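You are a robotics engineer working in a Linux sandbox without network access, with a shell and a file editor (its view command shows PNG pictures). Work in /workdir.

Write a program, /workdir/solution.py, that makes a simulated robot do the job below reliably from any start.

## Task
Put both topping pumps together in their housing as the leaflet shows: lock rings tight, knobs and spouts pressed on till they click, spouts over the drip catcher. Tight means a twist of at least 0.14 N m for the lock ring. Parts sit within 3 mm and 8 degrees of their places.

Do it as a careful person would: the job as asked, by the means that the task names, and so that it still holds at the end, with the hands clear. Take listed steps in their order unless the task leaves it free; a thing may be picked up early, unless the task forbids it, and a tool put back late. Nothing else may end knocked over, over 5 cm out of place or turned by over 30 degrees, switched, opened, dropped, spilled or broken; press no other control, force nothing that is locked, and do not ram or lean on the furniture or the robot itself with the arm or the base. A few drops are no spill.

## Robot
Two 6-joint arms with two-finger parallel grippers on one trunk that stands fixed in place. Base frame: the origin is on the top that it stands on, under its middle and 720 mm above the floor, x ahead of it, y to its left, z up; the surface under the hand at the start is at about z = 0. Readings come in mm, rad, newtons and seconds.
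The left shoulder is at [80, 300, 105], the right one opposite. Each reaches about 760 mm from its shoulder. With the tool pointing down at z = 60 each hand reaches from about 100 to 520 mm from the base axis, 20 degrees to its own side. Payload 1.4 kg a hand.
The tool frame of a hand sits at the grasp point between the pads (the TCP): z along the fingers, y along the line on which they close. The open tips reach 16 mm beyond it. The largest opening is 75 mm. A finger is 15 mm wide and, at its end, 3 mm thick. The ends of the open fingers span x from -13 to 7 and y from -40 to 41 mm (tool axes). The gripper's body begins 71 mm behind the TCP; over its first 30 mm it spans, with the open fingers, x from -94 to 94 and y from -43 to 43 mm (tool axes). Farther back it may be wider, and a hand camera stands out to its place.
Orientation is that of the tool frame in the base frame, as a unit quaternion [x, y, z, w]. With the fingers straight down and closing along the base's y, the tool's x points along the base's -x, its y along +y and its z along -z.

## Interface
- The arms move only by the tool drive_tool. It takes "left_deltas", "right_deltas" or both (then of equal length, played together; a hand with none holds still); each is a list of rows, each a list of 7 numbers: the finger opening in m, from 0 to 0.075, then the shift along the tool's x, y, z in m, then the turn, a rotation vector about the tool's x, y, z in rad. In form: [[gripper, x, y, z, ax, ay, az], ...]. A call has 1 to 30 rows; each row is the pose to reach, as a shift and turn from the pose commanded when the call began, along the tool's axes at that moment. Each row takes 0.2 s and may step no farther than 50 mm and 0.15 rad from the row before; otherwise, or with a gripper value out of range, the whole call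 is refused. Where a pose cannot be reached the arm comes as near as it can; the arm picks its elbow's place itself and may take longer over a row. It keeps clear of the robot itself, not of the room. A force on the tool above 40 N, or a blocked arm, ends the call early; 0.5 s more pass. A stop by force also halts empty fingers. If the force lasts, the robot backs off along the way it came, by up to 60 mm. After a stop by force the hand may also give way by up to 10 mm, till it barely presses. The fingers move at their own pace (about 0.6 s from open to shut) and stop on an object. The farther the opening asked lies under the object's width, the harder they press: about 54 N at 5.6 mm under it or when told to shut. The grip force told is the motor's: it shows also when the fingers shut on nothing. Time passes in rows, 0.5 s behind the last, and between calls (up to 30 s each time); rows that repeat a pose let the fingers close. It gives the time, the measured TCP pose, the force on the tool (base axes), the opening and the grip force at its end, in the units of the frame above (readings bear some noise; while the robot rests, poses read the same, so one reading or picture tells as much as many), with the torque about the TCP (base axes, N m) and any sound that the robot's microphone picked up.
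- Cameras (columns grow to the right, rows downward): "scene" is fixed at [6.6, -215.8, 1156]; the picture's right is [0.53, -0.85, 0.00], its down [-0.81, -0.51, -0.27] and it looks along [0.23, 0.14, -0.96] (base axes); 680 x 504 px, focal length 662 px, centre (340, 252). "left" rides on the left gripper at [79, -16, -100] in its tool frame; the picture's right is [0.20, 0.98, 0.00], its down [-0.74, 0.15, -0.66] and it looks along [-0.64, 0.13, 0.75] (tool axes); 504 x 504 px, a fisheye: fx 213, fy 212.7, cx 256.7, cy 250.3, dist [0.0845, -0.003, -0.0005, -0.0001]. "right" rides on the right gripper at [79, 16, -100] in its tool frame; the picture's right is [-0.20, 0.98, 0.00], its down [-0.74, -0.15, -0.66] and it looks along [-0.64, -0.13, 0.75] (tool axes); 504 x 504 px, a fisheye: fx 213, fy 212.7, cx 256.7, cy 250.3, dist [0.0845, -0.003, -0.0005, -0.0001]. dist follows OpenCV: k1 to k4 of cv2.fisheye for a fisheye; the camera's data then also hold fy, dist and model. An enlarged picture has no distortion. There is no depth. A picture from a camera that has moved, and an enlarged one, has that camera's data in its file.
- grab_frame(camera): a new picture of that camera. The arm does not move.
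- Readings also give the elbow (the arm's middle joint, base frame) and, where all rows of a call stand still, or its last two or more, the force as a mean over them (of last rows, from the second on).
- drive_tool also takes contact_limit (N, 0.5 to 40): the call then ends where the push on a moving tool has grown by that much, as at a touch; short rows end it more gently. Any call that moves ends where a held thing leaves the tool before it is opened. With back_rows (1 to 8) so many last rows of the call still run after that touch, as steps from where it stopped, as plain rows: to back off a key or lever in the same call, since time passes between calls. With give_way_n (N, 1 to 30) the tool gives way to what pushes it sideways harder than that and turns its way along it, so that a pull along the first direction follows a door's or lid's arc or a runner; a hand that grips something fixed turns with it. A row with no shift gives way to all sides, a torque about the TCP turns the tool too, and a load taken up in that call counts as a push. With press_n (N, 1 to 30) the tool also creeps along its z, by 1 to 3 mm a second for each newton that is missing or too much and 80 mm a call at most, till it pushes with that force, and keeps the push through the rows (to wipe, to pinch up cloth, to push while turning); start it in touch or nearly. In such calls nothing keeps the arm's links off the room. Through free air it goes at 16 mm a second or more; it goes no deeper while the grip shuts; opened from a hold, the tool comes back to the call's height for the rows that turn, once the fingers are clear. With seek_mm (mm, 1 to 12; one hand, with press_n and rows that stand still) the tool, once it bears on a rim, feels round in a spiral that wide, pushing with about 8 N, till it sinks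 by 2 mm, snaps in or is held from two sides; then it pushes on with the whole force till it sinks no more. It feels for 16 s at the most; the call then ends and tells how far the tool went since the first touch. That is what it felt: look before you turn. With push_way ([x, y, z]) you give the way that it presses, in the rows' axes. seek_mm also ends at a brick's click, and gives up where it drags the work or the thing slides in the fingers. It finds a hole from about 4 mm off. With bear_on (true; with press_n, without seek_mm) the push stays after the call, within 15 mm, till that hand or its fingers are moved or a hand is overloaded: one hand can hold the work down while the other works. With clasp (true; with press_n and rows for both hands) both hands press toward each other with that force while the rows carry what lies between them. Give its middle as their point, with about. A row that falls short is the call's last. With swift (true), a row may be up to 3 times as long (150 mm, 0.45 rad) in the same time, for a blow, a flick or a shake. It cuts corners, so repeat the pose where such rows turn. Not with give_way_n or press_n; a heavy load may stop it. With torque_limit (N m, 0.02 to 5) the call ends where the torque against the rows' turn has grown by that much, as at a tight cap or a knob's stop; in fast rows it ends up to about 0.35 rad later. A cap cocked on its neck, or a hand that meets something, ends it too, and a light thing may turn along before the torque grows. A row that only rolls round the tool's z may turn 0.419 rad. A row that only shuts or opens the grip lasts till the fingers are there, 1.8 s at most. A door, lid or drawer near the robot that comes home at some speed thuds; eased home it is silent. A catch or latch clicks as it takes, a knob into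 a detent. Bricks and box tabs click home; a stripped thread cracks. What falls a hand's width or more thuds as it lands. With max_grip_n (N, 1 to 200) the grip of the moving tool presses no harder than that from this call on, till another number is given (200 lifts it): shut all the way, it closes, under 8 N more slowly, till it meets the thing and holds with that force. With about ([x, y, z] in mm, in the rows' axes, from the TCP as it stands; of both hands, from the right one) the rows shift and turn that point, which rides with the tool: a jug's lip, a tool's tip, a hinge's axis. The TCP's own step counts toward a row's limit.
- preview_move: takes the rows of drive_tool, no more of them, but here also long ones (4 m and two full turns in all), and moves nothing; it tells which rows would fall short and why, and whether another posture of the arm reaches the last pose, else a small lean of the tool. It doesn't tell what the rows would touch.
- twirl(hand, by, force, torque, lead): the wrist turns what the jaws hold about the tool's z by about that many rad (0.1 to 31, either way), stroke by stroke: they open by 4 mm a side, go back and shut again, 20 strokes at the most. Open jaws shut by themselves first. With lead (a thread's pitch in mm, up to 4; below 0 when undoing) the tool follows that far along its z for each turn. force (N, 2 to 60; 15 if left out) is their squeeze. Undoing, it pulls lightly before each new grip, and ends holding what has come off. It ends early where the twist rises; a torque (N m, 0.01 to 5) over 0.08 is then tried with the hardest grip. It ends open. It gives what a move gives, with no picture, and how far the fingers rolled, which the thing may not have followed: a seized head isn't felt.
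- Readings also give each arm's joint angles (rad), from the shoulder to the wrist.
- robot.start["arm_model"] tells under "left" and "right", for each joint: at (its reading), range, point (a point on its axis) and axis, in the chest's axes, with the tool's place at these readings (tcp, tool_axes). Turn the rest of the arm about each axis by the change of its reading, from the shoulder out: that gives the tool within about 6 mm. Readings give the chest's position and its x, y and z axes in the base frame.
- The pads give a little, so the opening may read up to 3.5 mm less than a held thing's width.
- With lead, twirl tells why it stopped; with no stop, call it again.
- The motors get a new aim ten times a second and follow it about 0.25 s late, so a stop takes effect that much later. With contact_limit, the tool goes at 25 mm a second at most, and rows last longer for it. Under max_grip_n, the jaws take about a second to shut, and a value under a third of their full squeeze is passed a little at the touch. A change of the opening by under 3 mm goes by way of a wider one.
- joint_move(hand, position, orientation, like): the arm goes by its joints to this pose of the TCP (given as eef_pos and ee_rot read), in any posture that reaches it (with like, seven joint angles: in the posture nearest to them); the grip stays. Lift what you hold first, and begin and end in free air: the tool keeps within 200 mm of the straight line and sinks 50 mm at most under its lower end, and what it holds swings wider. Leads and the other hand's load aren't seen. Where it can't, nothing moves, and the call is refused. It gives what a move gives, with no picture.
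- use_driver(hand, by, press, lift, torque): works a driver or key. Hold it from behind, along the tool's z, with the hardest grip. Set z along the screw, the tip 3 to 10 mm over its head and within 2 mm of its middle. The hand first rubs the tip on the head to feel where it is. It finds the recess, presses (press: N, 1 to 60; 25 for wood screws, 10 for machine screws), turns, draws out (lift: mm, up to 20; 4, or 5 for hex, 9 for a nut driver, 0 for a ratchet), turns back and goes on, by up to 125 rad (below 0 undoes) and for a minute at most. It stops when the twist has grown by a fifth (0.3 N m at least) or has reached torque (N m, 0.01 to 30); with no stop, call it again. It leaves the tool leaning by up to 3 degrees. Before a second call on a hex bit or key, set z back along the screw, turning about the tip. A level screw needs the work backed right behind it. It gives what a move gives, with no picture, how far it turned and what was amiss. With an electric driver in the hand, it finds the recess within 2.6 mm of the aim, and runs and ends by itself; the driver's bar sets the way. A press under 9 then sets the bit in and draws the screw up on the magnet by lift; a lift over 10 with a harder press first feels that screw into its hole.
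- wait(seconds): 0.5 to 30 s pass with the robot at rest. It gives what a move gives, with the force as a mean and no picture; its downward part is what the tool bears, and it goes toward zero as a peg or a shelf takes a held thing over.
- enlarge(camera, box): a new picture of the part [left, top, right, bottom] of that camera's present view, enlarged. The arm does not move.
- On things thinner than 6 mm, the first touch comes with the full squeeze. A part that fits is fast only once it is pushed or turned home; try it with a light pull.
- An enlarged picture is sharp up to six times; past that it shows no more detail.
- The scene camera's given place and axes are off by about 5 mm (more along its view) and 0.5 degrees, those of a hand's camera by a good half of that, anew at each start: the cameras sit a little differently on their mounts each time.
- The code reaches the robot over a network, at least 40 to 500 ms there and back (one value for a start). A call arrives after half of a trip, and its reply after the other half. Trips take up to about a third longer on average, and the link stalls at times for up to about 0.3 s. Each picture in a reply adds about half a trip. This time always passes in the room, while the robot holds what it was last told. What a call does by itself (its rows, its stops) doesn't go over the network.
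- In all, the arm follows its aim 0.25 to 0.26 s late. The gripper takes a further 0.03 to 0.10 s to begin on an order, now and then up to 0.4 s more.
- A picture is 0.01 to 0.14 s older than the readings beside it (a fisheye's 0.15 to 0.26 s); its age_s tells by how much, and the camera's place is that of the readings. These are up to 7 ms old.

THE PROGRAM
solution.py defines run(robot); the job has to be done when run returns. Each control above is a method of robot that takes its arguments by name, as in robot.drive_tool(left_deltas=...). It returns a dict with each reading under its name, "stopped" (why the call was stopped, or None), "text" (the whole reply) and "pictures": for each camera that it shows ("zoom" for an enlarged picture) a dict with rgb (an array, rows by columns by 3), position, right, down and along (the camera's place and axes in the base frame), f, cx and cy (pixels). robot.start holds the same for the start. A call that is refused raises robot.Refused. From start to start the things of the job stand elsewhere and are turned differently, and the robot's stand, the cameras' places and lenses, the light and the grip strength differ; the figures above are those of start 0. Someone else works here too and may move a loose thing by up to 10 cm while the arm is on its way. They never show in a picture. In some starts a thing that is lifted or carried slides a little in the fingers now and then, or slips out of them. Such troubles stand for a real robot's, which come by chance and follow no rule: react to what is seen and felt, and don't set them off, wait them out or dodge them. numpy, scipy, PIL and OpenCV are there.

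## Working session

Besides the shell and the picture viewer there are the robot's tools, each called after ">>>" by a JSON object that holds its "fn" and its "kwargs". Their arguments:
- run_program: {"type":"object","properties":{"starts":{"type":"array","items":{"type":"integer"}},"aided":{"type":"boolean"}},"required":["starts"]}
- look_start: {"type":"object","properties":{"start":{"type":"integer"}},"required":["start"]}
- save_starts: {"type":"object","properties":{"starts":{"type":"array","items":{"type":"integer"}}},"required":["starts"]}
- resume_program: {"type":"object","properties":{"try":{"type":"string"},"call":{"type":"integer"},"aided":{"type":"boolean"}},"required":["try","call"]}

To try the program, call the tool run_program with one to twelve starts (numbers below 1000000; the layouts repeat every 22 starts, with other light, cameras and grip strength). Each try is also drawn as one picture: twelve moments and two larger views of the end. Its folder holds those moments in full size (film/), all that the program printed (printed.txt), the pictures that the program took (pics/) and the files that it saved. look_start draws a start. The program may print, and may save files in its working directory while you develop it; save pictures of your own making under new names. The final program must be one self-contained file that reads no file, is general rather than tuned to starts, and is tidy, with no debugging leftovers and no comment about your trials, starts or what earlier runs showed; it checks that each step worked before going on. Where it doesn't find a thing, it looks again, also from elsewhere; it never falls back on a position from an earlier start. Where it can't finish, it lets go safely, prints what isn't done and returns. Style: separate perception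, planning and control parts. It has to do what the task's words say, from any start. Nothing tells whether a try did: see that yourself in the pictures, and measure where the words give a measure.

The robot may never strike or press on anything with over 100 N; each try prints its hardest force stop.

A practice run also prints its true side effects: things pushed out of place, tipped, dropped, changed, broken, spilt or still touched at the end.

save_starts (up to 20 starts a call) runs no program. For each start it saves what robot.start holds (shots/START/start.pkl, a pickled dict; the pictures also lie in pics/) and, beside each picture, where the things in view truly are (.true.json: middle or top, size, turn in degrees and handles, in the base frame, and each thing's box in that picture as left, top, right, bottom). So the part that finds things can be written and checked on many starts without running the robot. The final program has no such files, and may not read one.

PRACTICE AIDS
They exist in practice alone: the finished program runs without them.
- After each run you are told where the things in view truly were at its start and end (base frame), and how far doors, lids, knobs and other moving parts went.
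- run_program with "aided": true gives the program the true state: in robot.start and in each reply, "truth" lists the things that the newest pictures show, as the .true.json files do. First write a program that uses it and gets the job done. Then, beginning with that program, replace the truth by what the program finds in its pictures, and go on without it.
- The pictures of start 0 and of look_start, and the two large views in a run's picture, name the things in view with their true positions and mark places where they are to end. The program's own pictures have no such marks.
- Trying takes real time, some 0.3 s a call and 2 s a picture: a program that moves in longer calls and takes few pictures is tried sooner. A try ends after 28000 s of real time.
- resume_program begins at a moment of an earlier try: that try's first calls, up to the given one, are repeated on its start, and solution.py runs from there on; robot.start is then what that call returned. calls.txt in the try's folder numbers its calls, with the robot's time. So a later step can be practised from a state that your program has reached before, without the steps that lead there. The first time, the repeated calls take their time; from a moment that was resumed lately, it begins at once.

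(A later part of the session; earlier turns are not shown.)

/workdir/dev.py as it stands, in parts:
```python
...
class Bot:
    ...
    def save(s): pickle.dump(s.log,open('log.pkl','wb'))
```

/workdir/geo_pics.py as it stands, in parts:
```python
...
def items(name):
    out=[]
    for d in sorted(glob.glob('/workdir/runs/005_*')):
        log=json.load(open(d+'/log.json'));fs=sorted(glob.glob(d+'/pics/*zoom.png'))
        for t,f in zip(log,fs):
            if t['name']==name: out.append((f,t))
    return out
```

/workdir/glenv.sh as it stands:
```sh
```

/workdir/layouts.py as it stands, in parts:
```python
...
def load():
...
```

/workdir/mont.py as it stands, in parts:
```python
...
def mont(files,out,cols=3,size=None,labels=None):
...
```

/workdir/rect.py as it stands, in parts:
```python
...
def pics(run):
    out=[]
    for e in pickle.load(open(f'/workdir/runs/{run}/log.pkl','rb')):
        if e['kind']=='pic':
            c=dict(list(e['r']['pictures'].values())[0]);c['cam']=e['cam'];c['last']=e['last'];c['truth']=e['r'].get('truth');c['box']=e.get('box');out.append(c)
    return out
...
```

View /workdir/start0/pics/000_scene.png

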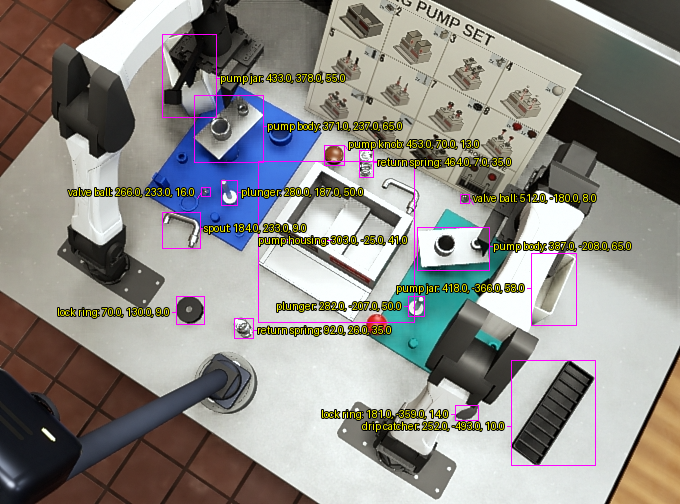

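```bash
cd /workdir && cat fitshape.py geo_pics.py rect.py mont.py layouts.py solution.py; cat par.json; ls runs runs/006_start0 shots/0 shots/0/*
```

```text
import sys,json,cv2,numpy as np,glr,models
from kin import *
from rect import *
from geo_pics import items
from mont import mont
from scipy.ndimage import map_coordinates
def merged(kind,par):
    M=models.build(kind,par,True);o=np.cumsum([0]+[len(m[0]) for m in M]);return np.vstack([m[0] for m in M]),np.vstack([m[1]+k for m,k in zip(M,o)]),M
def edges(F):
    D={}
    for i,f in enumerate(F):
        for k in range(3): D.setdefault(tuple(sorted((f[k],f[(k+1)%3]))),[]).append(i)
    return np.array([e+(v[0],v[-1]) for e,v in D.items()])
def pj(c,X): return c['f']*X[...,:2]/X[...,2:]+[c['cx']-.5,c['cy']-.5]
def samples(c,T,V,F,E,mesh,sp=4):
    X=V@T[:3,:3].T+T[:3,3];n=np.cross(X[F[:,1]]-X[F[:,0]],X[F[:,2]]-X[F[:,0]]);n/=np.linalg.norm(n,axis=1)[:,None]+1e-12;fr=(n*X[F[:,0]]).sum(1)<0
    e=E[(fr[E[:,2]]!=fr[E[:,3]])|((((n[E[:,2]]*n[E[:,3]]).sum(1)<.78)|(E[:,2]==E[:,3]))&fr[E[:,2]])];U=pj(c,X);L=np.linalg.norm(U[e[:,1]]-U[e[:,0]],axis=1);cs=np.r_[0,np.cumsum(L)]
    s=np.arange(sp/2,cs[-1],sp);i=np.searchsorted(cs,s)-1;t=((s-cs[i])/L[i])[:,None];a,b=e[i,0],e[i,1];P=X[a]*(1-t)+X[b]*t;u=pj(c,P);d=(U[b]-U[a])/L[i,None];N=np.c_[-d[:,1],d[:,0]]
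    h,w=c['rgb'].shape[:2];D=cv2.dilate(glr.depth(mesh,T,c['f'],c['cx'],c['cy'],w,h).copy(),np.ones((3,3)));k=np.round(u).astype(int);ok=(k>3).all(1)&(k<[w-4,h-4]).all(1)
    ok[ok]=D[k[ok,1],k[ok,0]]>P[ok,2]-.3
    return a[ok],b[ok],t[ok],u[ok],N[ok]
def prep(c):
    g=cv2.GaussianBlur(c['rgb'].astype('f4'),(0,0),.7);c['gx']=cv2.Sobel(g,-1,1,0)/8;c['gy']=cv2.Sobel(g,-1,0,1)/8
def grad(c,p,N):
    x,y=p[...,0].astype('f4'),p[...,1].astype('f4');gx=cv2.remap(c['gx'],x,y,cv2.INTER_CUBIC);gy=cv2.remap(c['gy'],x,y,cv2.INTER_CUBIC)
    return np.maximum(0,np.linalg.norm(gx*N[:,None,:1]+gy*N[:,None,1:],axis=-1)-np.linalg.norm(gx*N[:,None,1:]-gy*N[:,None,:1],axis=-1))
def search(c,u,N,r):
    s=np.arange(-r-.5,r+.51,.125);G=grad(c,u[:,None]+s[None,:,None]*N[:,None],N);pk=np.zeros_like(G);pk[:,1:-1]=(G[:,1:-1]>=G[:,2:])&(G[:,1:-1]>=G[:,:-2])
    S=np.sqrt(G)*pk*np.exp(-.5*(s/r)**2);k=S.argmax(1);g=(G*pk)[np.arange(len(k)),k];return s[k],np.clip((g-1.5)/6,0,1)
def moved(T,x,cen):
    R=Rot.from_rotvec(x[3:]).as_matrix();c=T[:3,:3]@cen+T[:3,3];return pose(R@T[:3,:3],R@(T[:3,3]-c)+c+x[:3])
def fit(kind,base,obs,free,rotsig=.02,save=True,iters=(8,6,5,4,3,3,2,2,1.5,1.5)):
    par=dict(models.PAR[base]);p0=dict(par);V,F,M=merged(kind,par);E=edges(F);mesh=glr.Mesh(M);cen=(V.min(0)+V.max(0))/2;O=[]
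    for c,Ts in obs:
        prep(c);C=inv(pose(np.array([c['right'],c['down'],c['along']]).T,c['position']));best=None
        for Tw in Ts:
            T=C@Tw@pose(p=-cen);a,b,t,u,N=samples(c,T,V,F,E,mesh,8)
            if len(u)<20: continue
            R=int(18*c['f']/T[2,3]);g=np.stack(np.meshgrid(*[np.arange(-R,R+1,2)]*2),-1).reshape(-1,2);S=np.minimum(grad(c,u[:,None]+g,N),10).mean(0);S=cv2.GaussianBlur(S.reshape(R+1,-1),(0,0),.7).ravel()
            if best is None or S.max()>best[0]: T[:2,3]+=g[S.argmax()]*(T@np.r_[cen,1])[2]/c['f'];best=(S.max(),T)
        if best: O.append(dict(c=c,T=best[1],x=np.zeros(6),s=best[0]))
    m=np.median([o['s'] for o in O]);O=[o for o in O if o['s']>.8*m]
    for r in iters:
        V,F,M=merged(kind,par);mesh=glr.Mesh(M);dV=[(merged(kind,{**par,k:par[k]+.01})[0]-V)/.01 for k in free];n=len(free);H=np.zeros((n+6*len(O),)*2);g=np.zeros(len(H));res=[]
        H[:n,:n]+=np.eye(n)/1;g[:n]+=[(p0[k]-par[k])/1 for k in free]
        for j,o in enumerate(O):
            c=o['c'];T=moved(o['T'],o['x'],cen);a,b,t,u,N=samples(c,T,V,F,E,mesh,3);d,w=search(c,u,N,r);w=w/(1+(d/(r*.35))**2)*.3;P=V[a]*(1-t)+V[b]*t
            f=lambda T,P:(pj(c,P@T[:3,:3].T+T[:3,3])*N).sum(1);f0=f(T,P)
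            J=np.array([(f(T,P+.01*(D[a]*(1-t)+D[b]*t))-f0)/.01 for D in dV]+[(f(moved(o['T'],o['x']+1e-4*e,cen),P)-f0)/1e-4 for e in np.eye(6)]).T
            ix=np.r_[:n,n+6*j:n+6*j+6];H[np.ix_(ix,ix)]+=J.T@(J*w[:,None]);g[ix]+=J.T@(w*d);pr=1/np.array([20,20,3,rotsig,rotsig,rotsig])**2;H[ix[n:],ix[n:]]+=pr;g[ix[n:]]-=pr*o['x'];o['u']=u;o['d']=d;o['w']=w
        x=np.linalg.solve(H,g)
        for k,v in zip(free,x): par[k]+=v
        for j,o in enumerate(O): o['x']+=x[n+6*j:n+6*j+6]
    print(kind,len(O),{k:round(float(par[k]),2) for k in free},'dz',np.round([o['x'][2] for o in O]))
    if save:
        import os;J=json.load(open('par.json')) if os.path.exists('par.json') else {};J.setdefault(base,{}).update({k:round(float(par[k]),2) for k in free});json.dump(J,open('par.json','w'))
    ims=[]
    for o in sorted(O,key=lambda o:-o['w'].sum()):
        u=o['u'];ce=(u.min(0)+u.max(0))/2;s=620/np.ptp(u,axis=0).max();im=cv2.warpAffine(o['c']['rgb'],np.c_[np.eye(2)*s,330-ce*s],(660,660),flags=cv2.INTER_CUBIC)
        for p in (u-ce)*s+330: cv2.circle(im,tuple(np.round(p*16).astype(int)),14,(255,0,255),-1,cv2.LINE_AA,4)
        ims.append(im)
    return ims
NAME=dict(housing='pump housing',jar='pump jar',body='pump body',spout='spout',plunger='plunger',ring='lock ring',knob='pump knob',catcher='drip catcher',spring='return spring',ball='valve ball')
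def hyps(t):
    y=np.radians(t['yaw']);k=np.radians(t['tilt'])
    if t['tilt']==0 or t['name']=='valve ball': return [pose(rot(2,y),t['centre'])]
    if t['tilt']==180: return [pose(rot(0,np.pi),t['centre'])]
    if t['name']=='spout' and t['tilt']==96: return [pose(rot(2,y+a*np.pi/2+e)@rot(1,s*k),t['centre']) for a in range(4) for s in(-1,1) for e in(-.15,0,.15)]
    return []
if __name__=='__main__':
    FIX=dict(housing=['h','y1','ty','w'],jar=['h','y'],body=['h','ny','px'],spout=[],plunger=['h'],ring=[],knob=['h'],catcher=['x'],spring=[],ball=[]);ims=[]
    for kind in sys.argv[2:]:
        obs=[(loadcam(f),hyps(t)) for f,t in items(NAME[kind]) if hyps(t)]
        ims+=fit(kind,kind,obs,[k for k in models.PAR[kind] if k not in FIX[kind]],.1 if kind=='spout' else .015)[:int(sys.argv[1])]
    mont(ims,'/tmp/m.png',3)
import json,glob
def items(name):
    out=[]
    for d in sorted(glob.glob('/workdir/runs/005_*')):
        log=json.load(open(d+'/log.json'));fs=sorted(glob.glob(d+'/pics/*zoom.png'))
        for t,f in zip(log,fs):
            if t['name']==name: out.append((f,t))
    return out
import json,numpy as np,cv2
from PIL import Image
def loadcam(f):
    c=json.load(open(f.replace('.png','.json')));c['rgb']=np.array(Image.open(f).convert('RGB'));return c
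def rect(c,P,half,n=600,up=(0,0,1),grid=True):
    R=np.array([c['right'],c['down'],c['along']]);d=np.array(P,float)-c['position'];D=np.linalg.norm(d);z=d/D
    x=np.cross(z,up);x/=np.linalg.norm(x);y=np.cross(z,x)
    g=(np.arange(n)+.5-n/2)*2*half/n
    X=(d+g[None,:,None]*x+g[:,None,None]*y)@R.T
    im=cv2.remap(c['rgb'],(c['f']*X[...,0]/X[...,2]+c['cx']-.5).astype('f4'),(c['f']*X[...,1]/X[...,2]+c['cy']-.5).astype('f4'),cv2.INTER_CUBIC)
    return im,np.degrees(np.arcsin(-z@up))
def top(c,x0,x1,y0,y1,z,s):
    R=np.array([c['right'],c['down'],c['along']])
    xs=x1-(np.arange(int((x1-x0)*s))+.5)/s;ys=y1-(np.arange(int((y1-y0)*s))+.5)/s
    P=np.stack(np.broadcast_arrays(xs[:,None],ys[None,:],z),-1);X=(P-c['position'])@R.T
    return cv2.remap(c['rgb'],(c['f']*X[...,0]/X[...,2]+c['cx']-.5).astype('f4'),(c['f']*X[...,1]/X[...,2]+c['cy']-.5).astype('f4'),cv2.INTER_CUBIC)
import pickle
def pics(run):
    out=[]
    for e in pickle.load(open(f'/workdir/runs/{run}/log.pkl','rb')):
        if e['kind']=='pic':
            c=dict(list(e['r']['pictures'].values())[0]);c['cam']=e['cam'];c['last']=e['last'];c['truth']=e['r'].get('truth');c['box']=e.get('box');out.append(c)
    return out
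def gridded(im,x0,x1,y0,y1,s,step=50):
    im=im.copy()
    for x in range(int(np.ceil(x0/step))*step,x1,step):
        v=int((x1-x)*s);cv2.putText(im,str(x),(2,v-2),0,.4,(255,0,255))
        for y in range(int(np.ceil(y0/step))*step,y1,step):
            u=int((y1-y)*s);cv2.drawMarker(im,(u,v),(255,0,255),0,5);cv2.putText(im,str(y),(u,10),0,.4,(255,0,255))
    return im
import sys
from PIL import Image, ImageDraw
def mont(files,out,cols=3,size=None,labels=None):
    ims=[Image.open(f).convert('RGB') if isinstance(f,str) else (f if isinstance(f,Image.Image) else Image.fromarray(f)) for f in files]
    if size: ims=[i.resize(size,Image.LANCZOS) for i in ims]
    w=max(i.width for i in ims);h=max(i.height for i in ims)
    rows=(len(ims)+cols-1)//cols
    W=Image.new('RGB',(w*cols,h*rows))
    for k,im in enumerate(ims):
        W.paste(im,((k%cols)*w,(k//cols)*h))
        if labels: ImageDraw.Draw(W).text(((k%cols)*w+3,(k//cols)*h+3),str(labels[k]),fill=(255,255,0),stroke_width=1,stroke_fill=(0,0,0))
    W.save(out)
if __name__=='__main__':
    mont(sys.argv[3:],sys.argv[1],int(sys.argv[2]),labels=[s[-22:] for s in sys.argv[3:]])
import json,glob,numpy as np,os,pickle
def load():
    L={}
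    for d in glob.glob('/workdir/shots/*'):
        i=int(d.split('/')[-1])
        for f in glob.glob(d+'/pics/*.true.json'):
            for t in json.load(open(f))['things']:
                l=L.setdefault(i%22,[])
                if not any(t['name']==u['name'] and np.linalg.norm(np.subtract(t['centre'],u['centre']))<12 for u in l): l.append(t)
    return L
if __name__=='__main__':
    L=load()
    sh={'pump housing':'H','drip catcher':'C','pump jar':'J','pump body':'B','valve ball':'o','return spring':'S','plunger':'P','lock ring':'R','pump knob':'K','spout':'T'}
    for i in sorted(L):
        l=sorted(L[i],key=lambda t:list(sh).index(t['name']) if t['name'] in sh else 99)
        s=pickle.load(open(f'shots/{i if i!=2 else 24}/start.pkl','rb'))
        print(i,len(l),' '.join(f"{sh.get(t['name'],t['name'])}({t['centre'][0]:.0f},{t['centre'][1]:.0f},{t['centre'][2]:.0f}"+(f" y{t['yaw']:.0f}" if t['name'] in('pump housing',) else '')+(f" T{t['tilt']}" if t['tilt'] and t['name']!='valve ball' else '')+')' for t in l), '|',np.round(s['left_eef_pos']),np.round(s['right_eef_pos']))
import sys; sys.path.insert(0,'/workdir')
from dev import *
def run(robot):
    b=Bot(robot)
    try:
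        def Q(a,q): 
            s=SIDE[a];return np.array([s*q[0],q[1],q[2],q[3],s*q[4],s*q[5]])
        b.move({a:np.r_[b.q[a][0],0.1,1.1,1.45,0,b.q[a][5]] for a in SIDE})
        b.move({a:Q(a,[-1.5,0,1.0,1.45,0,0]) for a in SIDE})
        b.grab('scene')
        for u in range(0,511,170):
            for v in range(0,379,126): b.zoom('scene',[u,v,u+170,v+126])
        cam=robot.start['pictures']['scene']['position'];a='left' if cam[1]>0 else 'right'
        for k,(q,w) in enumerate([([0,0,1.3,1.45,0,0],75),([0,0,1.3,1.45,0,1.57],75),([0,0,1.3,1.45,0,-1.57],75),([0,0,1.3,1.45,0,-1.57],0),([0,-.7,2.2,0,0,0],0),([0,-.7,2.2,0,0,.8],30),([0,-.7,2.2,0,0,-.8],75),([0,-.7,2.2,0,0,1.6],75),([0,-.7,2.2,0,0,-1.6],75),([0,-.5,1.8,0,.9,0],75)]):
            b.w[a]=w;b.move({a:Q(a,q)},hold=3);b.scene_zoom((fk(a,b.q[a])@[0,0,-60,1])[:3],230);b.scene_zoom((fk(a,b.q[a])@[0,0,-160,1])[:3],400)
            if k in(0,3,5):
                for c in SIDE: b.grab(c);b.zoom(c,[160,160,350,350])
    finally: b.save()
{"housing": {"y0": -33.74, "ix": 82.18, "iy0": -24.25, "iy1": 88.71, "fx": 82.58, "fy0": -22.49, "fy1": 89.4, "fz": 10.69, "dx": 21.9, "dz": 35.07, "tz": 6.4, "lz": 10.78, "tx": 95.04, "ty0": -98.44, "ty1": -40.06, "lx0": 11.81, "lx1": 91.96, "lz0": 42.84, "lz1": 71.38}, "body": {"r": 16.74, "ri": 14.06, "rc": 14.48, "pz": 89.84, "pt": -0.0, "py0": -73.08, "py1": 40.95, "sy": -54.3, "sr": 9.36, "sh": 102.01, "si": 5.19, "sc": 5.85, "kx": 26.0, "kz": 81.14, "pipez": 41.54, "piper": 4.49}, "jar": {"x": 27.93, "bx": 28.0, "by": 54.64, "t": 0.1, "r": 3.49}, "catcher": {"y": 25.42, "h": 19.56, "t": -0.51, "r": 3.85, "bx": 89.48, "by": 24.7, "pitch": 18.39, "rz": 16.98}}shots/0/start.pkl

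runs:
003_start9
004_start0
004_start1
004_start3
004_start4
005_start11
005_start12
005_start15
005_start18
005_start19
005_start21
005_start29
005_start30
005_start35
005_start38
005_start6
005_start9
006_start0
006_start12
006_start20
006_start35
007_start12
007_start23
007_start3
007_start9

runs/006_start0:
calls.txt
film
film.png
log.pkl
pics
printed.txt
solution.py

shots/0:
pics
start.pkl

shots/0/pics:
000_left.json
000_left.png
000_left.true.json
000_right.json
000_right.png
000_right.true.json
000_scene.json
000_scene.png
000_scene.true.json
```

```bash
cd /workdir && python3 layouts.py | cut -c1-900
```

```text
0 16 H(303,-25,41 y-90) C(252,-493,10) J(433,378,55 T5) J(418,-366,58) B(371,237,65) B(387,-208,65) o(266,233,16) o(512,-180,8) S(464,7,35) S(92,26,35) P(280,187,50) P(282,-207,50) R(70,130,9) R(181,-359,14 T12) K(453,70,13) T(184,233,9 T78) | [398. 296. 126.] [ 399. -298.  126.]
1 17 H(303,-125,41 y-90) C(468,-621,10) J(470,224,58) J(441,-456,58) B(462,37,65) B(408,-324,64 T7) o(132,-314,8) S(88,-77,35) S(355,-540,35) P(242,108,50) P(70,-414,42) R(140,92,9) R(179,-555,9) K(317,206,22 T4) K(42,-168,13) T(302,314,8 T96) T(138,-150,8 T96) | [396. 297. 122.] [ 396. -302.  126.]
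2 16 H(303,175,41 y-90) C(385,-253,10) J(380,571,55 T5) J(406,-132,58) B(413,372,65) B(413,-22,65) o(105,484,8) o(245,-173,16) S(503,573,35) S(471,79,11 T90) P(134,363,42) P(147,306,42) R(294,321,17) K(116,588,13) K(211,-6,21) T(311,545,8 T96) | [188. 626. 111.] [ 398. -297.  120.]
3 16 H(253,-175,41 y-90) C(185,-627,10) J(316,143,58) J(363,-472,58) B(363,22,65) B(363,-372,65) o(311,241,8) o(375,-558,8) S(115,-58,35) S(403,-619,35) P(396,-157,42) P(250,-365,50) R(403,-62,13 T11) R(-13,-153,9) K(213,-38,21) T(161,179,11 T98) | [398. 297. 114.] [ 398. -297.  122.]
4 16 H(325,-212,41 y-94) C(364,-765,10) J(384,79,58) J(583,-566,50) B(413,-28,65) B(413,-422,65) o(66,-161,8) S(350,169,35) S(242,-398,43) P(84,-48,42) P(374,-485,50) R(90,54,9) R(375,-665,9) K(402,176,13) K(475,-342,13) T(200,76,17 T126) | [398. 297. 103.] [ 187. -628.  122.]
5 17 H(305,-206,41 y89) C(391,-673,10) J(420,149,56 T6) J(413,-522,58) B(458,-193,57) B(413,-422,65) o(136,121,8) o(143,-297,8) S(182,171,35) S(393,-332,35) P(127,54,42) P(287,-524,50) R(279,1,17) R(324,-350,15 T15) K(374,-4,21) K(143,-484,13) T(278,176,8 T96) | [396. 297. 114.] [ 398. -297.  121.]
6 16 H(303,-225,41 y-90) C(222,-738,10) J(413,72,58) J(474,-551,58) B(413,-28,65) B(413,-422,65) o(304,-13,16) o(341,-557,16) S(145,-102,35) S(350,-617,35) P(93,-27,42) P(145,-381,42) R(347,189,9) R(259,-459,17) K(454,-178,13) T(221,59,14 T90) | [396. 297. 114.] [ 187. -628.  120.]
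7 16 H(287,184,41 y93) C(516,-274,10) J(334,592,50) J(518,-116,55 T5) B(270,355,65) B(387,-27,65) o(524,529,8) o(434,243,8) S(375,491,43) S(247,39,43) P(99,191,42) P(189,-229,42) R(116,470,9) R(349,-150,17) K(230,580,13 T180) T(195,603,8 T96) | [394. 297. 112.] [ 399. -297.  122.]
8 16 H(319,-223,41 y-10) C(322,-735,10) J(497,101,56 T17) J(496,-542,56 T6) B(381,-22,65) B(413,-422,65) o(145,135,8) o(6,-463,8) S(264,184,35) S(105,-88,35) P(514,-73,36 T49) P(69,-638,42) R(330,182,9) R(180,-486,14 T12) K(298,-42,21) T(255,91,16 T96) | [398. 297. 114.] [ 398. -297.  120.]
9 16 H(303,-225,41 y-90) C(278,-652,10) J(413,72,58) J(413,-522,58) B(346,190,57) B(373,-413,65) o(442,-130,8) o(158,-378,8) S(243,82,43) S(18,-465,35) P(465,204,42) P(485,-619,42) R(384,-12,17) R(59,-125,9) K(532,108,13) T(133,-75,8 T96) | [397. 297. 114.] [ 187. -627.  122.]
10 17 H(322,75,41 y-90) C(324,-409,10) J(450,396,58) J(522,-277,55 T6) B(421,264,65 T4) B(334,-129,65) o(307,473,8) o(189,-80,8) S(305,267,43) S(87,-55,35) P(224,466,42) P(479,-59,42) R(152,426,9) R(145,98,9) K(158,284,13) K(47,-167,13) T(280,379,16 T96) | [396. 297. 127.] [ 398. -297.  123.]
11 16 H(303,-125,41 y-90) C(317,-628,10) J(372,223,58) J(387,-460,58) B(517,261,57) B(542,-435,57) o(65,-99,8) o(144,-25,8) S(453,-122,35) S(384,-286,43) P(287,68,50) P(126,-290,9 T96) R(450,-43,9) R(448,-195,9) K(103,83,13) T(381,73,16 T96) | [399. 297. 123.] [ 398. -297.  120.]
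12 17 H(179,-133,41 y-88) C(269,-582,10) J(361,239,57 T8) J(523,-484,54 T10) B(383,76,65) B(394,-328,65) o(556,227,8) o(408,-142,8) S(322,-149,35) S(163,150,11 T90) P(142,215,9 T96) P(441,-478,50) R(120,112,9) R(382,-435,17) K(324,-40,13) K(354,-214,13) T(431,247,13 T98) | [395. 297. 137.] [ 388. -221.  120.]
13 16 H(306,-66,41 y-96) C(140,-557,10) J(446,294,55 T13) J(401,-426,58) B(-17,140,57) B(363,-272,65) o(318,-211,16) S(90,46,35) S(299,-389,43) P(283,155,50) P(132,-65,42) R(343,91,17) R(245,-303,17) K(255,400,13) K(295,-466,13) T(251,307,12 T98) | [398. 297. 124.] [ 305. -297.  128.]
14 18 H(298,70,41 y171) C(172,-400,10) J(233,494,50) J(531,-242,50) B(413,272,65) B(413,-122,65) o(149,210,8) o(450,148,8) S(447,46,35) S(145,71,35) P(295,304,50) P(455,-3,42) R(489,376,14 T14) R(296,-102,17) K(126,424,13) K(353,-266,21) T(246,336,16 T96) T(145,-108,8 T96) | [397. 297. 132.] [ 397. -297.  121.]
15 16 H(382,55,41 y-89) C(281,-330,10) J(372,464,56 T6) J(451,-229,58) B(254,281,65) B(413,-122,65) o(238,219,16) o(120,227,8) S(270,433,43) S(65,-132,35) P(229,110,42) P(124,-40,42) R(577,410,9) R(273,-204,17) K(452,192,13) T(165,467,9 T85) | [397. 297. 128.] [ 397. -297.  127.]
16 16 H(303,-225,41 y-90) C(400,-673,10) J(497,124,56 T7) J(517,-508,54 T6) B(513,-2,36 T55) B(393,-410,65) o(333,-558,16) S(145,59,35) S(52,-488,35) P(198,175,42) P(242,-629,42) R(314,191,9) R(124,-529,9) K(109,-4,13) K(234,-458,21) T(330,78,16 T96) | [397. 297. 114.] [ 187. -627.  120.]
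17 16 H(389,-39,41 y87) C(359,-503,10) J(471,353,56 T6) J(412,-323,58) B(427,173,65) B(413,-222,65) o(314,288,16) S(-12,242,35) S(61,-171,35) P(343,383,42) P(89,-83,42) R(236,0,9) R(296,-202,17) K(373,318,21) K(222,-556,13) T(217,357,13 T90) | [399. 297. 118.] [ 398. -297.  112.]
18 16 H(302,-232,41 y-90) C(386,-720,10) J(465,152,56 T16) J(507,-527,55 T6) B(453,-10,65) B(69,-595,26 T80) o(129,75,8) o(393,-450,16) S(456,-177,35) S(-8,-519,11 T90) P(333,114,50) P(156,-386,42) R(367,25,17) R(455,-234,9) K(438,-123,13) T(273,66,16 T96) | [398. 297. 104.] [ 187. -628.  119.]
19 16 H(388,-228,41 y7) C(306,-726,10) J(413,72,58) J(386,-577,58) B(384,191,57) B(413,-422,65) o(85,-432,8) S(133,149,35) S(196,-230,35) P(209,-137,42) P(601,-553,42) R(250,197,9) R(33,-461,9) K(136,29,13 T180) K(158,-545,13) T(449,-36,18 T18) | [398. 297. 127.] [ 399. -297.  127.]
20 16 H(303,25,41 y-90) C(247,-415,10) J(435,413,55 T6) J(495,-339,56 T7) B(413,222,65) B(424,-131,65) o(138,113,8) o(569,-244,8) S(209,421,35) S(467,13,35) P(362,315,50) P(23,-144,42) R(311,489,9) R(195,-119,14 T14) K(253,289,21) T(298,161,14 T98) | [398. 297. 114.] [ 398. -297.  121.]
21 16 H(317,169,41 y-89) C(375,-314,10) J(377,537,58 T8) J(452,-149,58) B(413,372,65) B(418,-27,65) o(119,88,8) o(62,180,8) S(451,270,11 T90) S(68,110,35) P(238,567,42) P(344,-113,50) R(129,521,9) R(260,-175,17) K(277,337,21) T(239,401,16 T96) | [396. 297. 110.] [ 398. -297.  119.]
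```

```bash
cd /workdir && cat > par.json <<'E'
{"housing": {"y0": -33.7, "ix": 82.2, "iy0": -24.0, "iy1": 88.9, "fx": 82.2, "fy0": -23.6, "fy1": 88.9, "fz": 10.5, "dx": 21.9, "dz": 35.0, "tz": 6.2, "lz": 10.7, "tx": 92.5, "ty0": -95.5, "ty1": -40.0, "lx0": 11.8, "lx1": 92, "lz0": 42.8, "lz1": 71.4}, "body": {"r": 16.74, "ri": 13.0, "rc": 14.5, "pz": 90.5, "pt": 2.5, "py0": -73.1, "py1": 41, "sy": -54.3, "sr": 9.36, "sh": 102.0, "si": 5.0, "sc": 6.2, "kx": 26.0, "kz": 81.1, "pipez": 41.5, "piper": 4.5}, "jar": {"x": 29, "bx": 28.5, "by": 54.7, "t": 2.2, "r": 3.5}, "catcher": {"y": 26, "h": 19, "t": 2, "r": 3.85, "bx": 89.5, "by": 25.2, "pitch": 18.4, "rz": 17}}
E
. ./glenv.sh; time python3 fitshape.py 2 spout plunger ring knob spring ball 2>&1 | tail; python3 -c "
from PIL import Image
i=Image.open('/tmp/m.png');print(i.size);i.resize((i.width*2//3,i.height*2//3),Image.LANCZOS).save('/tmp/m.png')"
```

```text
spout 6 {'sr': 4.57, 'sl': 10.59, 'cr': 8.49, 'cz': 24.55, 'r': 5.94, 'h': 48.26, 'L': 62.09, 'nz': 29.21, 'b1': 11.43, 'b2': 10.1} dz [ 1.  1. -1.  1.  1. -2.]
plunger 17 {'R': 12.59, 'ph': 11.69, 'r': 4.95, 'tr': 3.62, 'tz': 82.26} dz [-2.  3. -2. -2.  2.  2.  1. -1.  1.  0. -1.  1. -0.  1.  2.  1.  1.]
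ring 17 {'R': 22.5, 'R2': 23.41, 'h': 17.45, 'hole': 5.84} dz [-0.  3. -1.  3.  1.  3. -0. -4.  4.  2. -0.  1. -1. -3.  1. -4. -4.]
knob 13 {'sr': 8.67, 'sz': 9.8, 'R': 17.82, 'z0': 12.76, 'z1': 22.85, 'r2': 14.19, 'z2': 25.48, 'hr': 6.24, 'hc': 6.71} dz [-0.  0.  2.  1. -0. -2.  2.  0. -1. -0. -1.  0. -2.]
spring 19 {'R': 10.8, 'w': 1.03, 'h': 68.63} dz [-3.  2. -2. -4. -0. -0.  1.  3.  1.  1. -2. -1. -0.  1. -1. -0.  1.  1.
  3.]
ball 8 {'r': 7.89} dz [ 0. -0.  0. -0.  0.  0. -0. -0.]
(1980, 2640)
real	0m34.132s
user	0m31.472s
sys	0m4.020s
```

View /tmp/m.png

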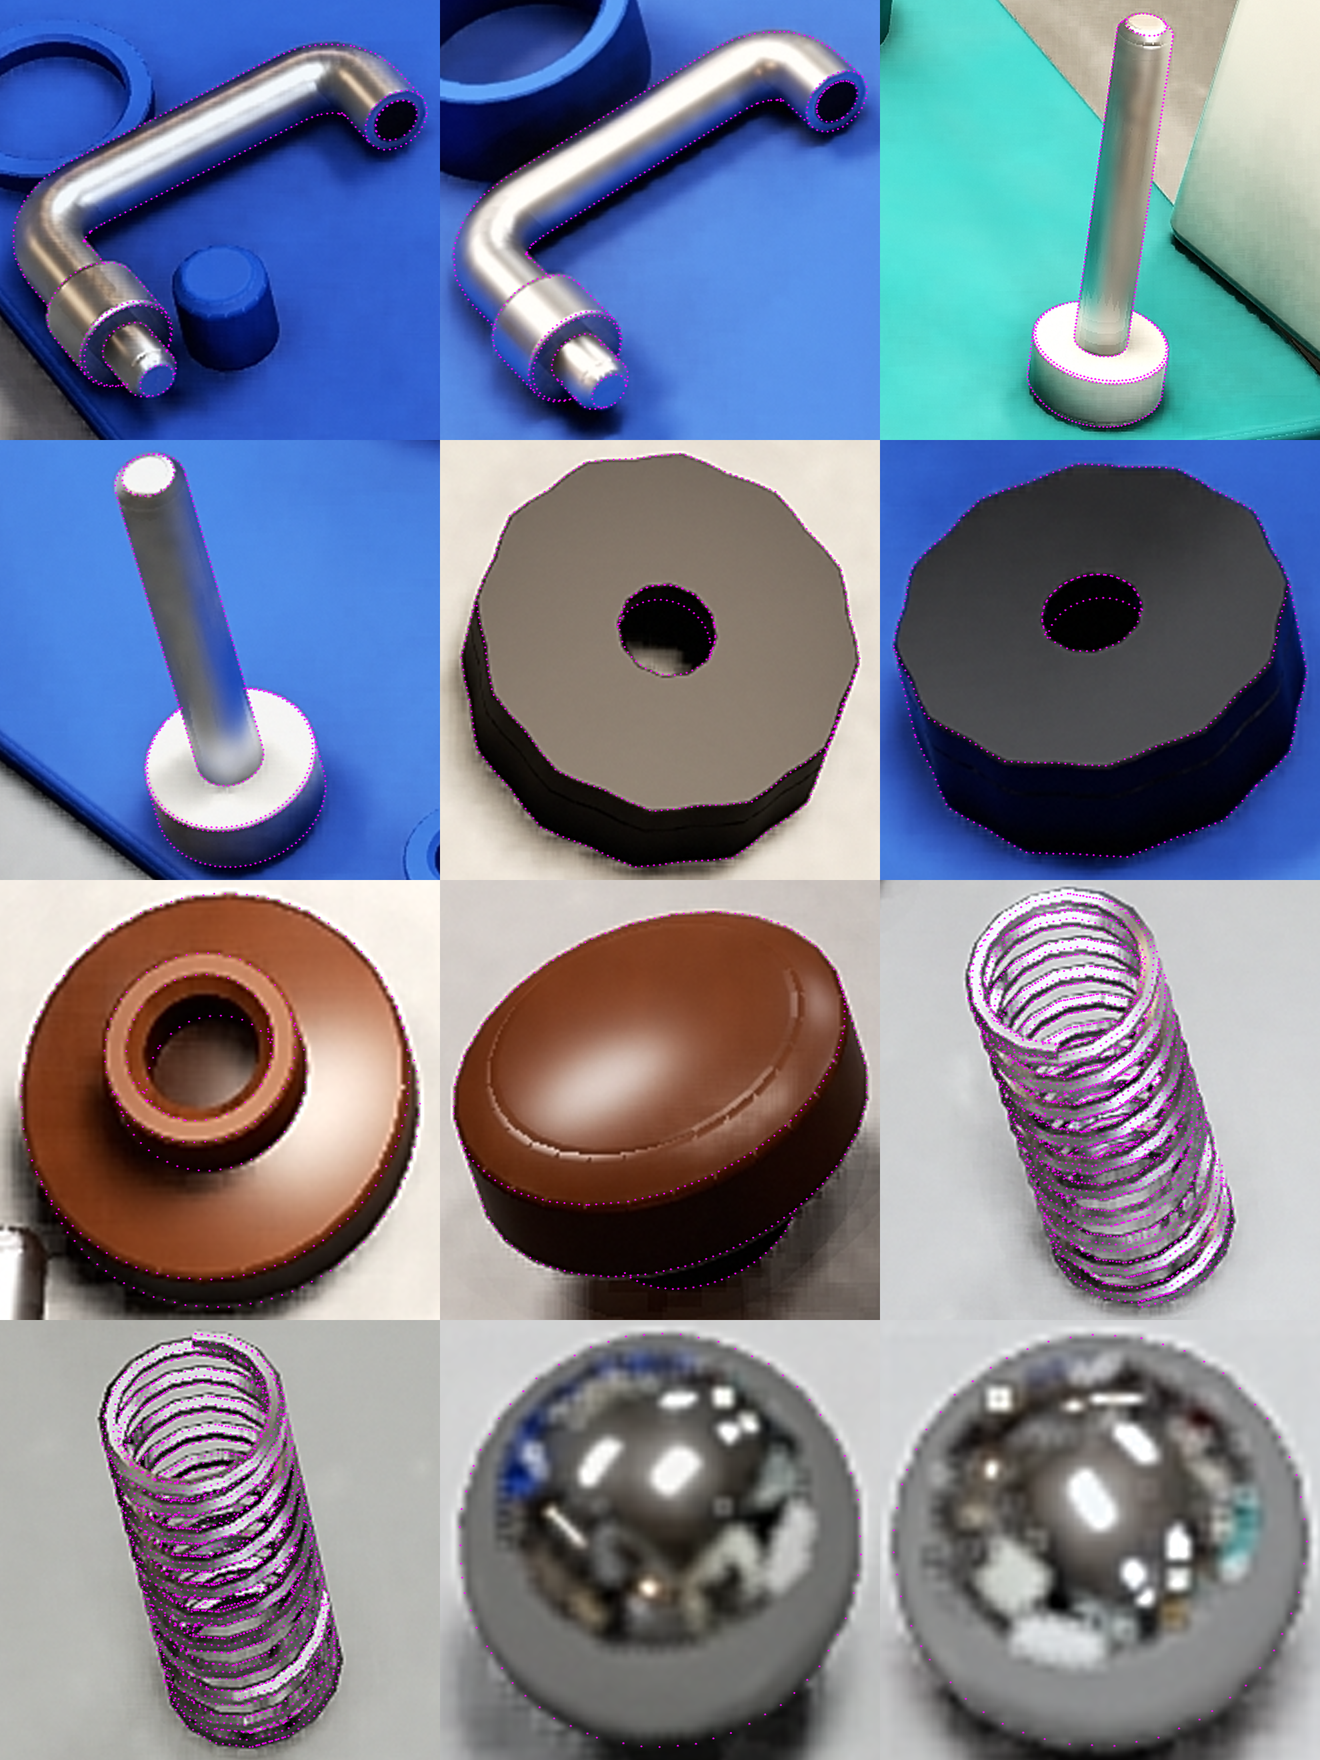

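```bash
cd /workdir && python3 - <<'E'
import json
J=json.load(open('par.json'))
J['spout']=dict(sr=4.55,sl=10.6,cr=8.5,cz=24.6,r=6,h=48.3,L=62.1,nz=29.2,b1=11.4,b2=10.1)
J['plunger']=dict(R=12.55,ph=11.8,r=5,tr=3.5,tz=82.2)
J['ring']=dict(R=23.45,R2=22.5,h=17.6,hole=5.9)
J['knob']=dict(sr=8.9,sz=10,R=17.95,z0=13,z1=22.7,r2=14.3,z2=25.3,hr=5.3,hc=6.8)
J['spring']=dict(R=10.75,w=1.05,h=70);J['ball']=dict(r=8)
json.dump(J,open('par.json','w'))
from rect import *
from mont import mont
ims=[]
for r,ks in (('006_start0',[2,3,10,11]),('006_start12',[6,7,20,21]),('006_start35',[12,13,30,31])):
    P=[p for p in pics(r) if p['cam']!='scene'];print(len(P))
    ims+=[P[k]['rgb'] for k in ks]
mont(ims,'/tmp/m.png',4,size=(420,420))
print({k:v for k,v in P[0].items() if k not in('rgb','last','truth')});print({k:v for k,v in P[1].items() if k not in('rgb','last','truth')})
E
```

```text
56
56
56
{'position': array([253.7, 164.1, 284.2]), 'right': array([-0.6167,  0.653 , -0.4396]), 'down': array([0.1127, 0.6259, 0.7717]), 'along': array([ 0.7791,  0.4264, -0.4596]), 'f': 213.0, 'cx': 256.7, 'cy': 250.3, 'fy': 212.7, 'dist': array([ 0.0845, -0.003 , -0.0005, -0.0001]), 'model': 'fisheye', 'age_s': 0.185, 'cam': 'left', 'box': None}
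{'position': array([253.7, 164.2, 284.2]), 'right': array([-0.6166,  0.6531, -0.4395]), 'down': array([0.1129, 0.6259, 0.7716]), 'along': array([ 0.7792,  0.4262, -0.4597]), 'f': 157.0, 'cx': 336.5, 'cy': 336.5, 'age_s': 0.165, 'cam': 'left', 'box': [110, 30, 394, 260]}
```

View /tmp/m.png

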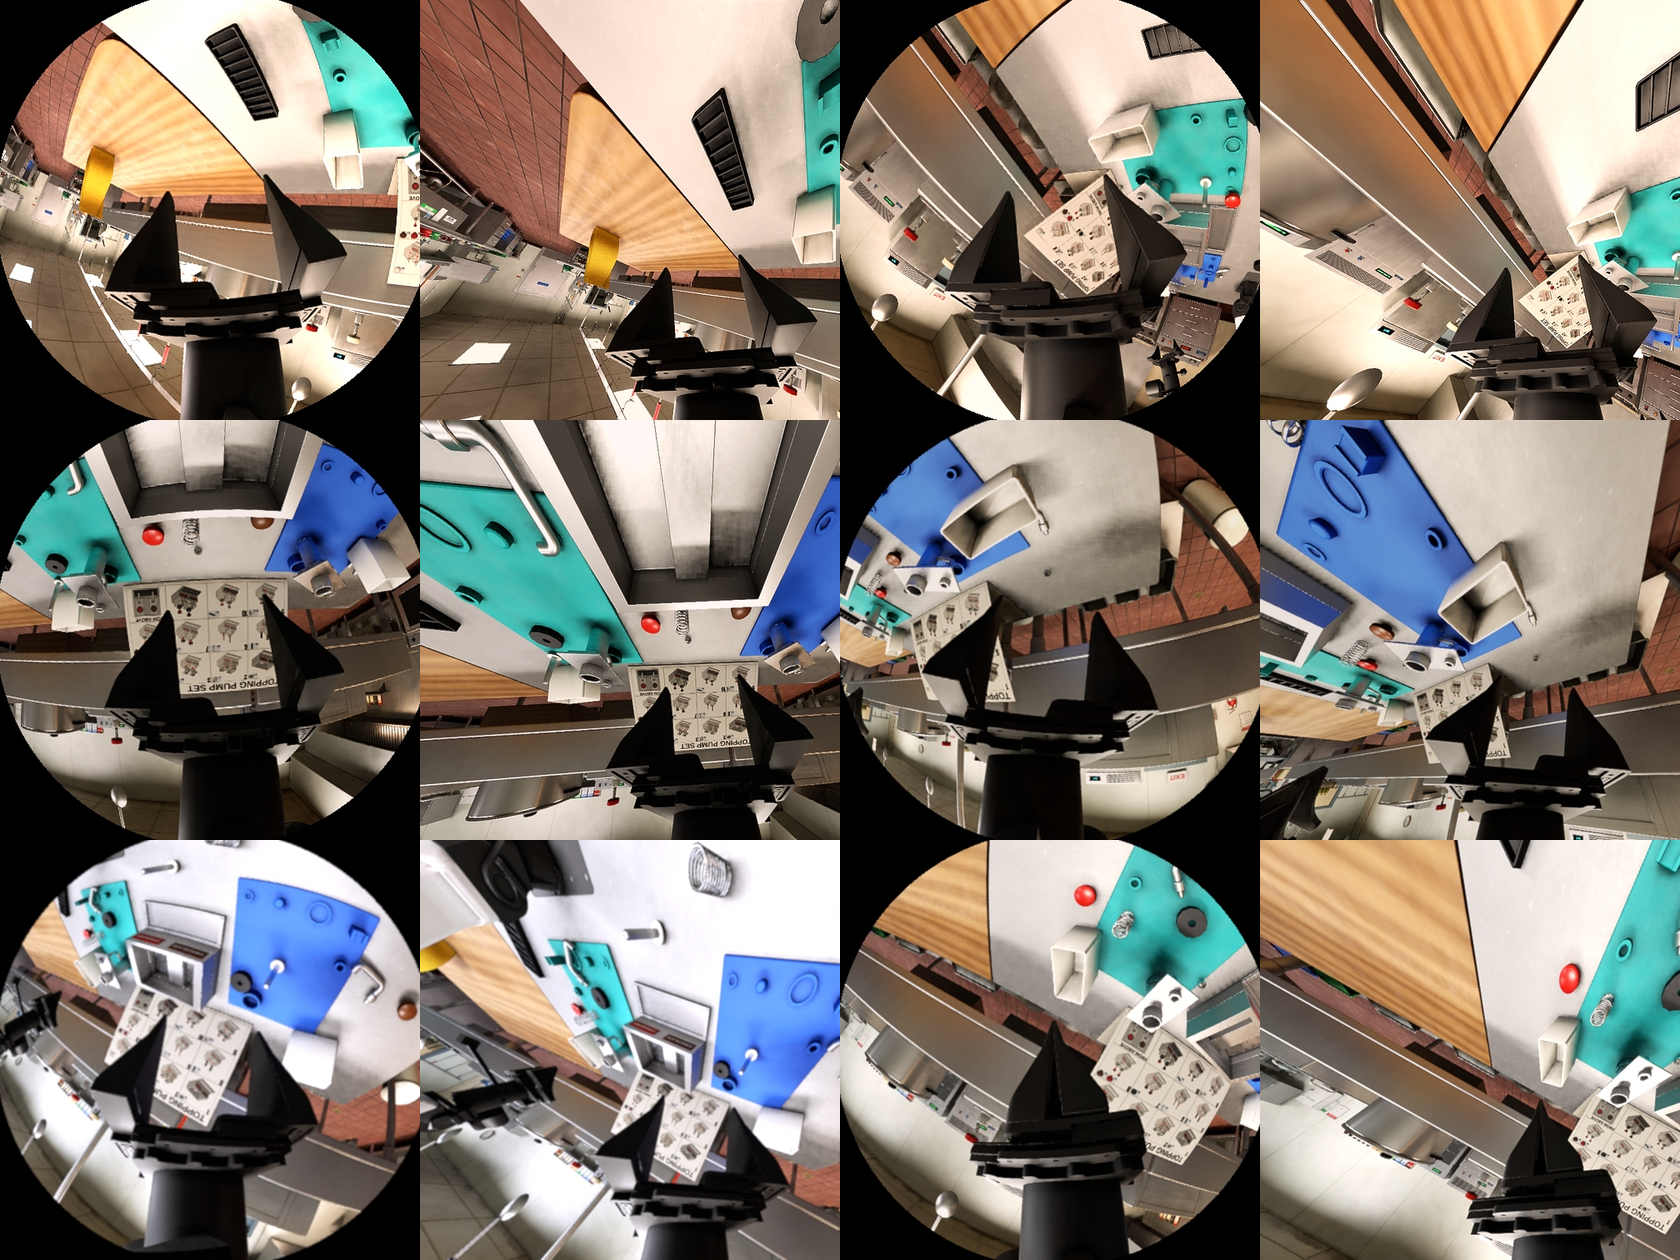

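```bash
cd /workdir && python3 - <<'E'
from rect import *
from PIL import Image
for s in (3,12,9,23):
    P=[p for p in pics(f'007_start{s}') if p['cam']=='scene'][1:17]
    M=np.zeros((2016,2720,3),'u1')
    for p in P:
        u,v=p['box'][:2];M[v*4:v*4+504,u*4:u*4+680]=p['rgb']
    Image.fromarray(M).save(f'/tmp/mos{s}.png');print(P[0]['f'],P[0]['cx'],P[0]['cy'],P[5]['cx'],P[5]['cy'])
Image.open('/tmp/mos3.png').resize((1360,1008),Image.LANCZOS).save('/tmp/m.png')
E
```

```text
2393.3 1360.0 1008.0 680.0 504.0
2390.4 1360.0 1008.0 680.0 504.0
2694.1 1360.0 1008.0 680.0 504.0
2346.7 1360.0 1008.0 680.0 504.0
```

View /tmp/m.png

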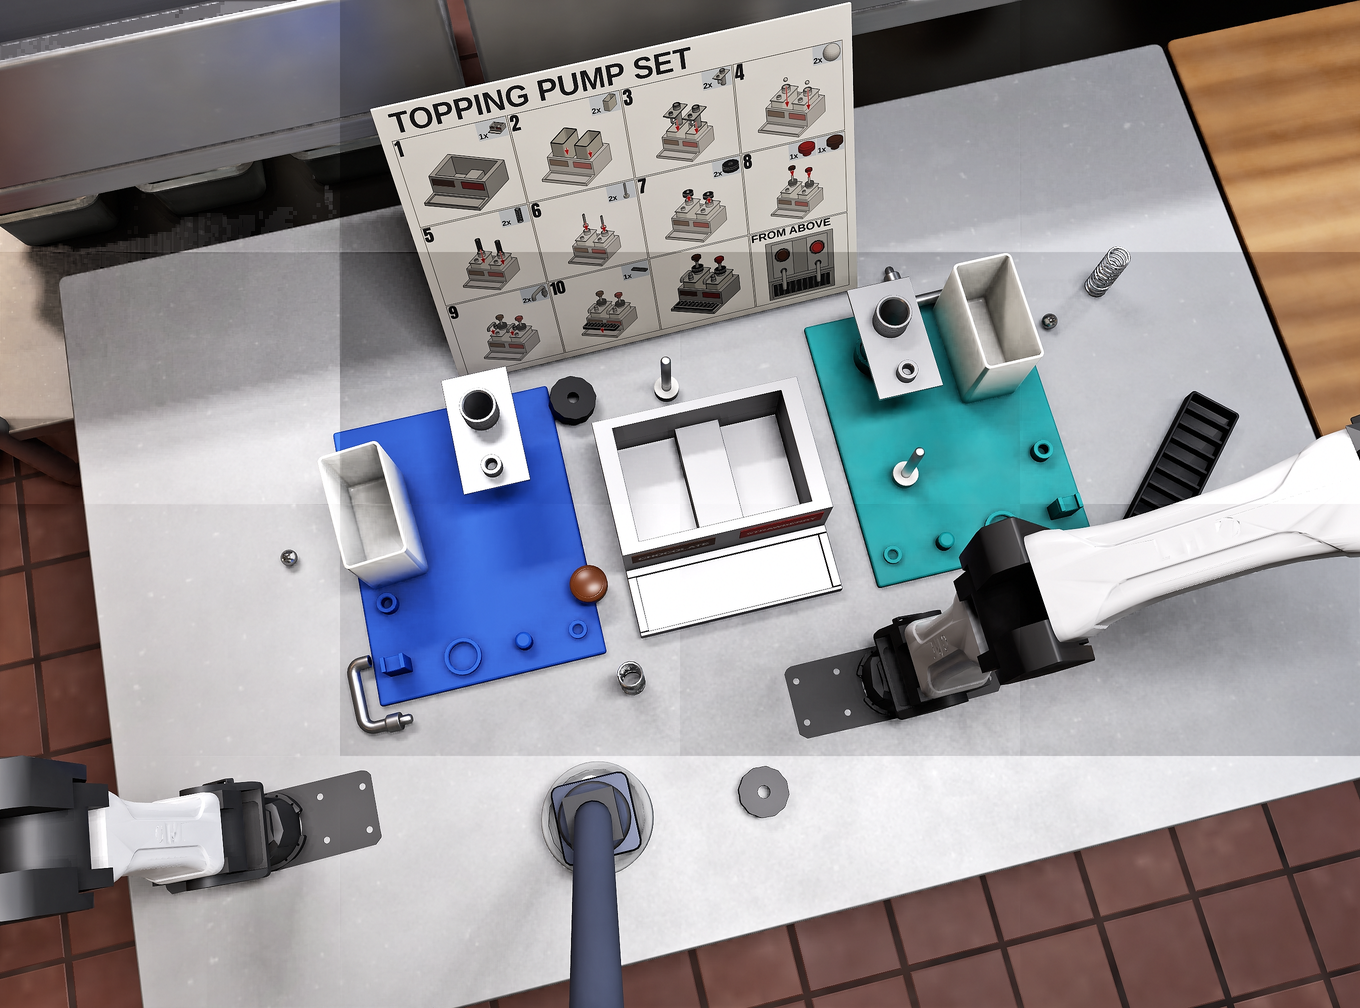

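```bash
cd /workdir && mkdir -p assets && python3 - <<'E'
import cv2,numpy as np
from PIL import Image
from geo_pics import items
from mont import mont
M=np.array(Image.open('/tmp/mos3.png')).astype('f4')
# level the tiles' exposure along the seam
for x0,x1 in((680,1360),(1360,2040)):
    a=np.median(M[498:503,max(x0,860):min(x1,1690)],(0,1));b=np.median(M[505:510,max(x0,860):min(x1,1690)],(0,1));M[504:1008,x0:x1]*=a/b
src=np.float32([(742,218),(1700,4),(1714,570),(919,749)]);dst=np.float32([(0,0),(1024,0),(1024,800),(0,800)])
T=cv2.warpPerspective(M,cv2.getPerspectiveTransform(src,dst),(1024,800),flags=cv2.INTER_CUBIC).clip(0,255).astype('u1')
Image.fromarray(T).save('assets/leaflet.png')
mont([f for f,t in items('pump housing')][:9],'/tmp/m.png',3,size=(567,420))
E
```

```text
(no output)
```

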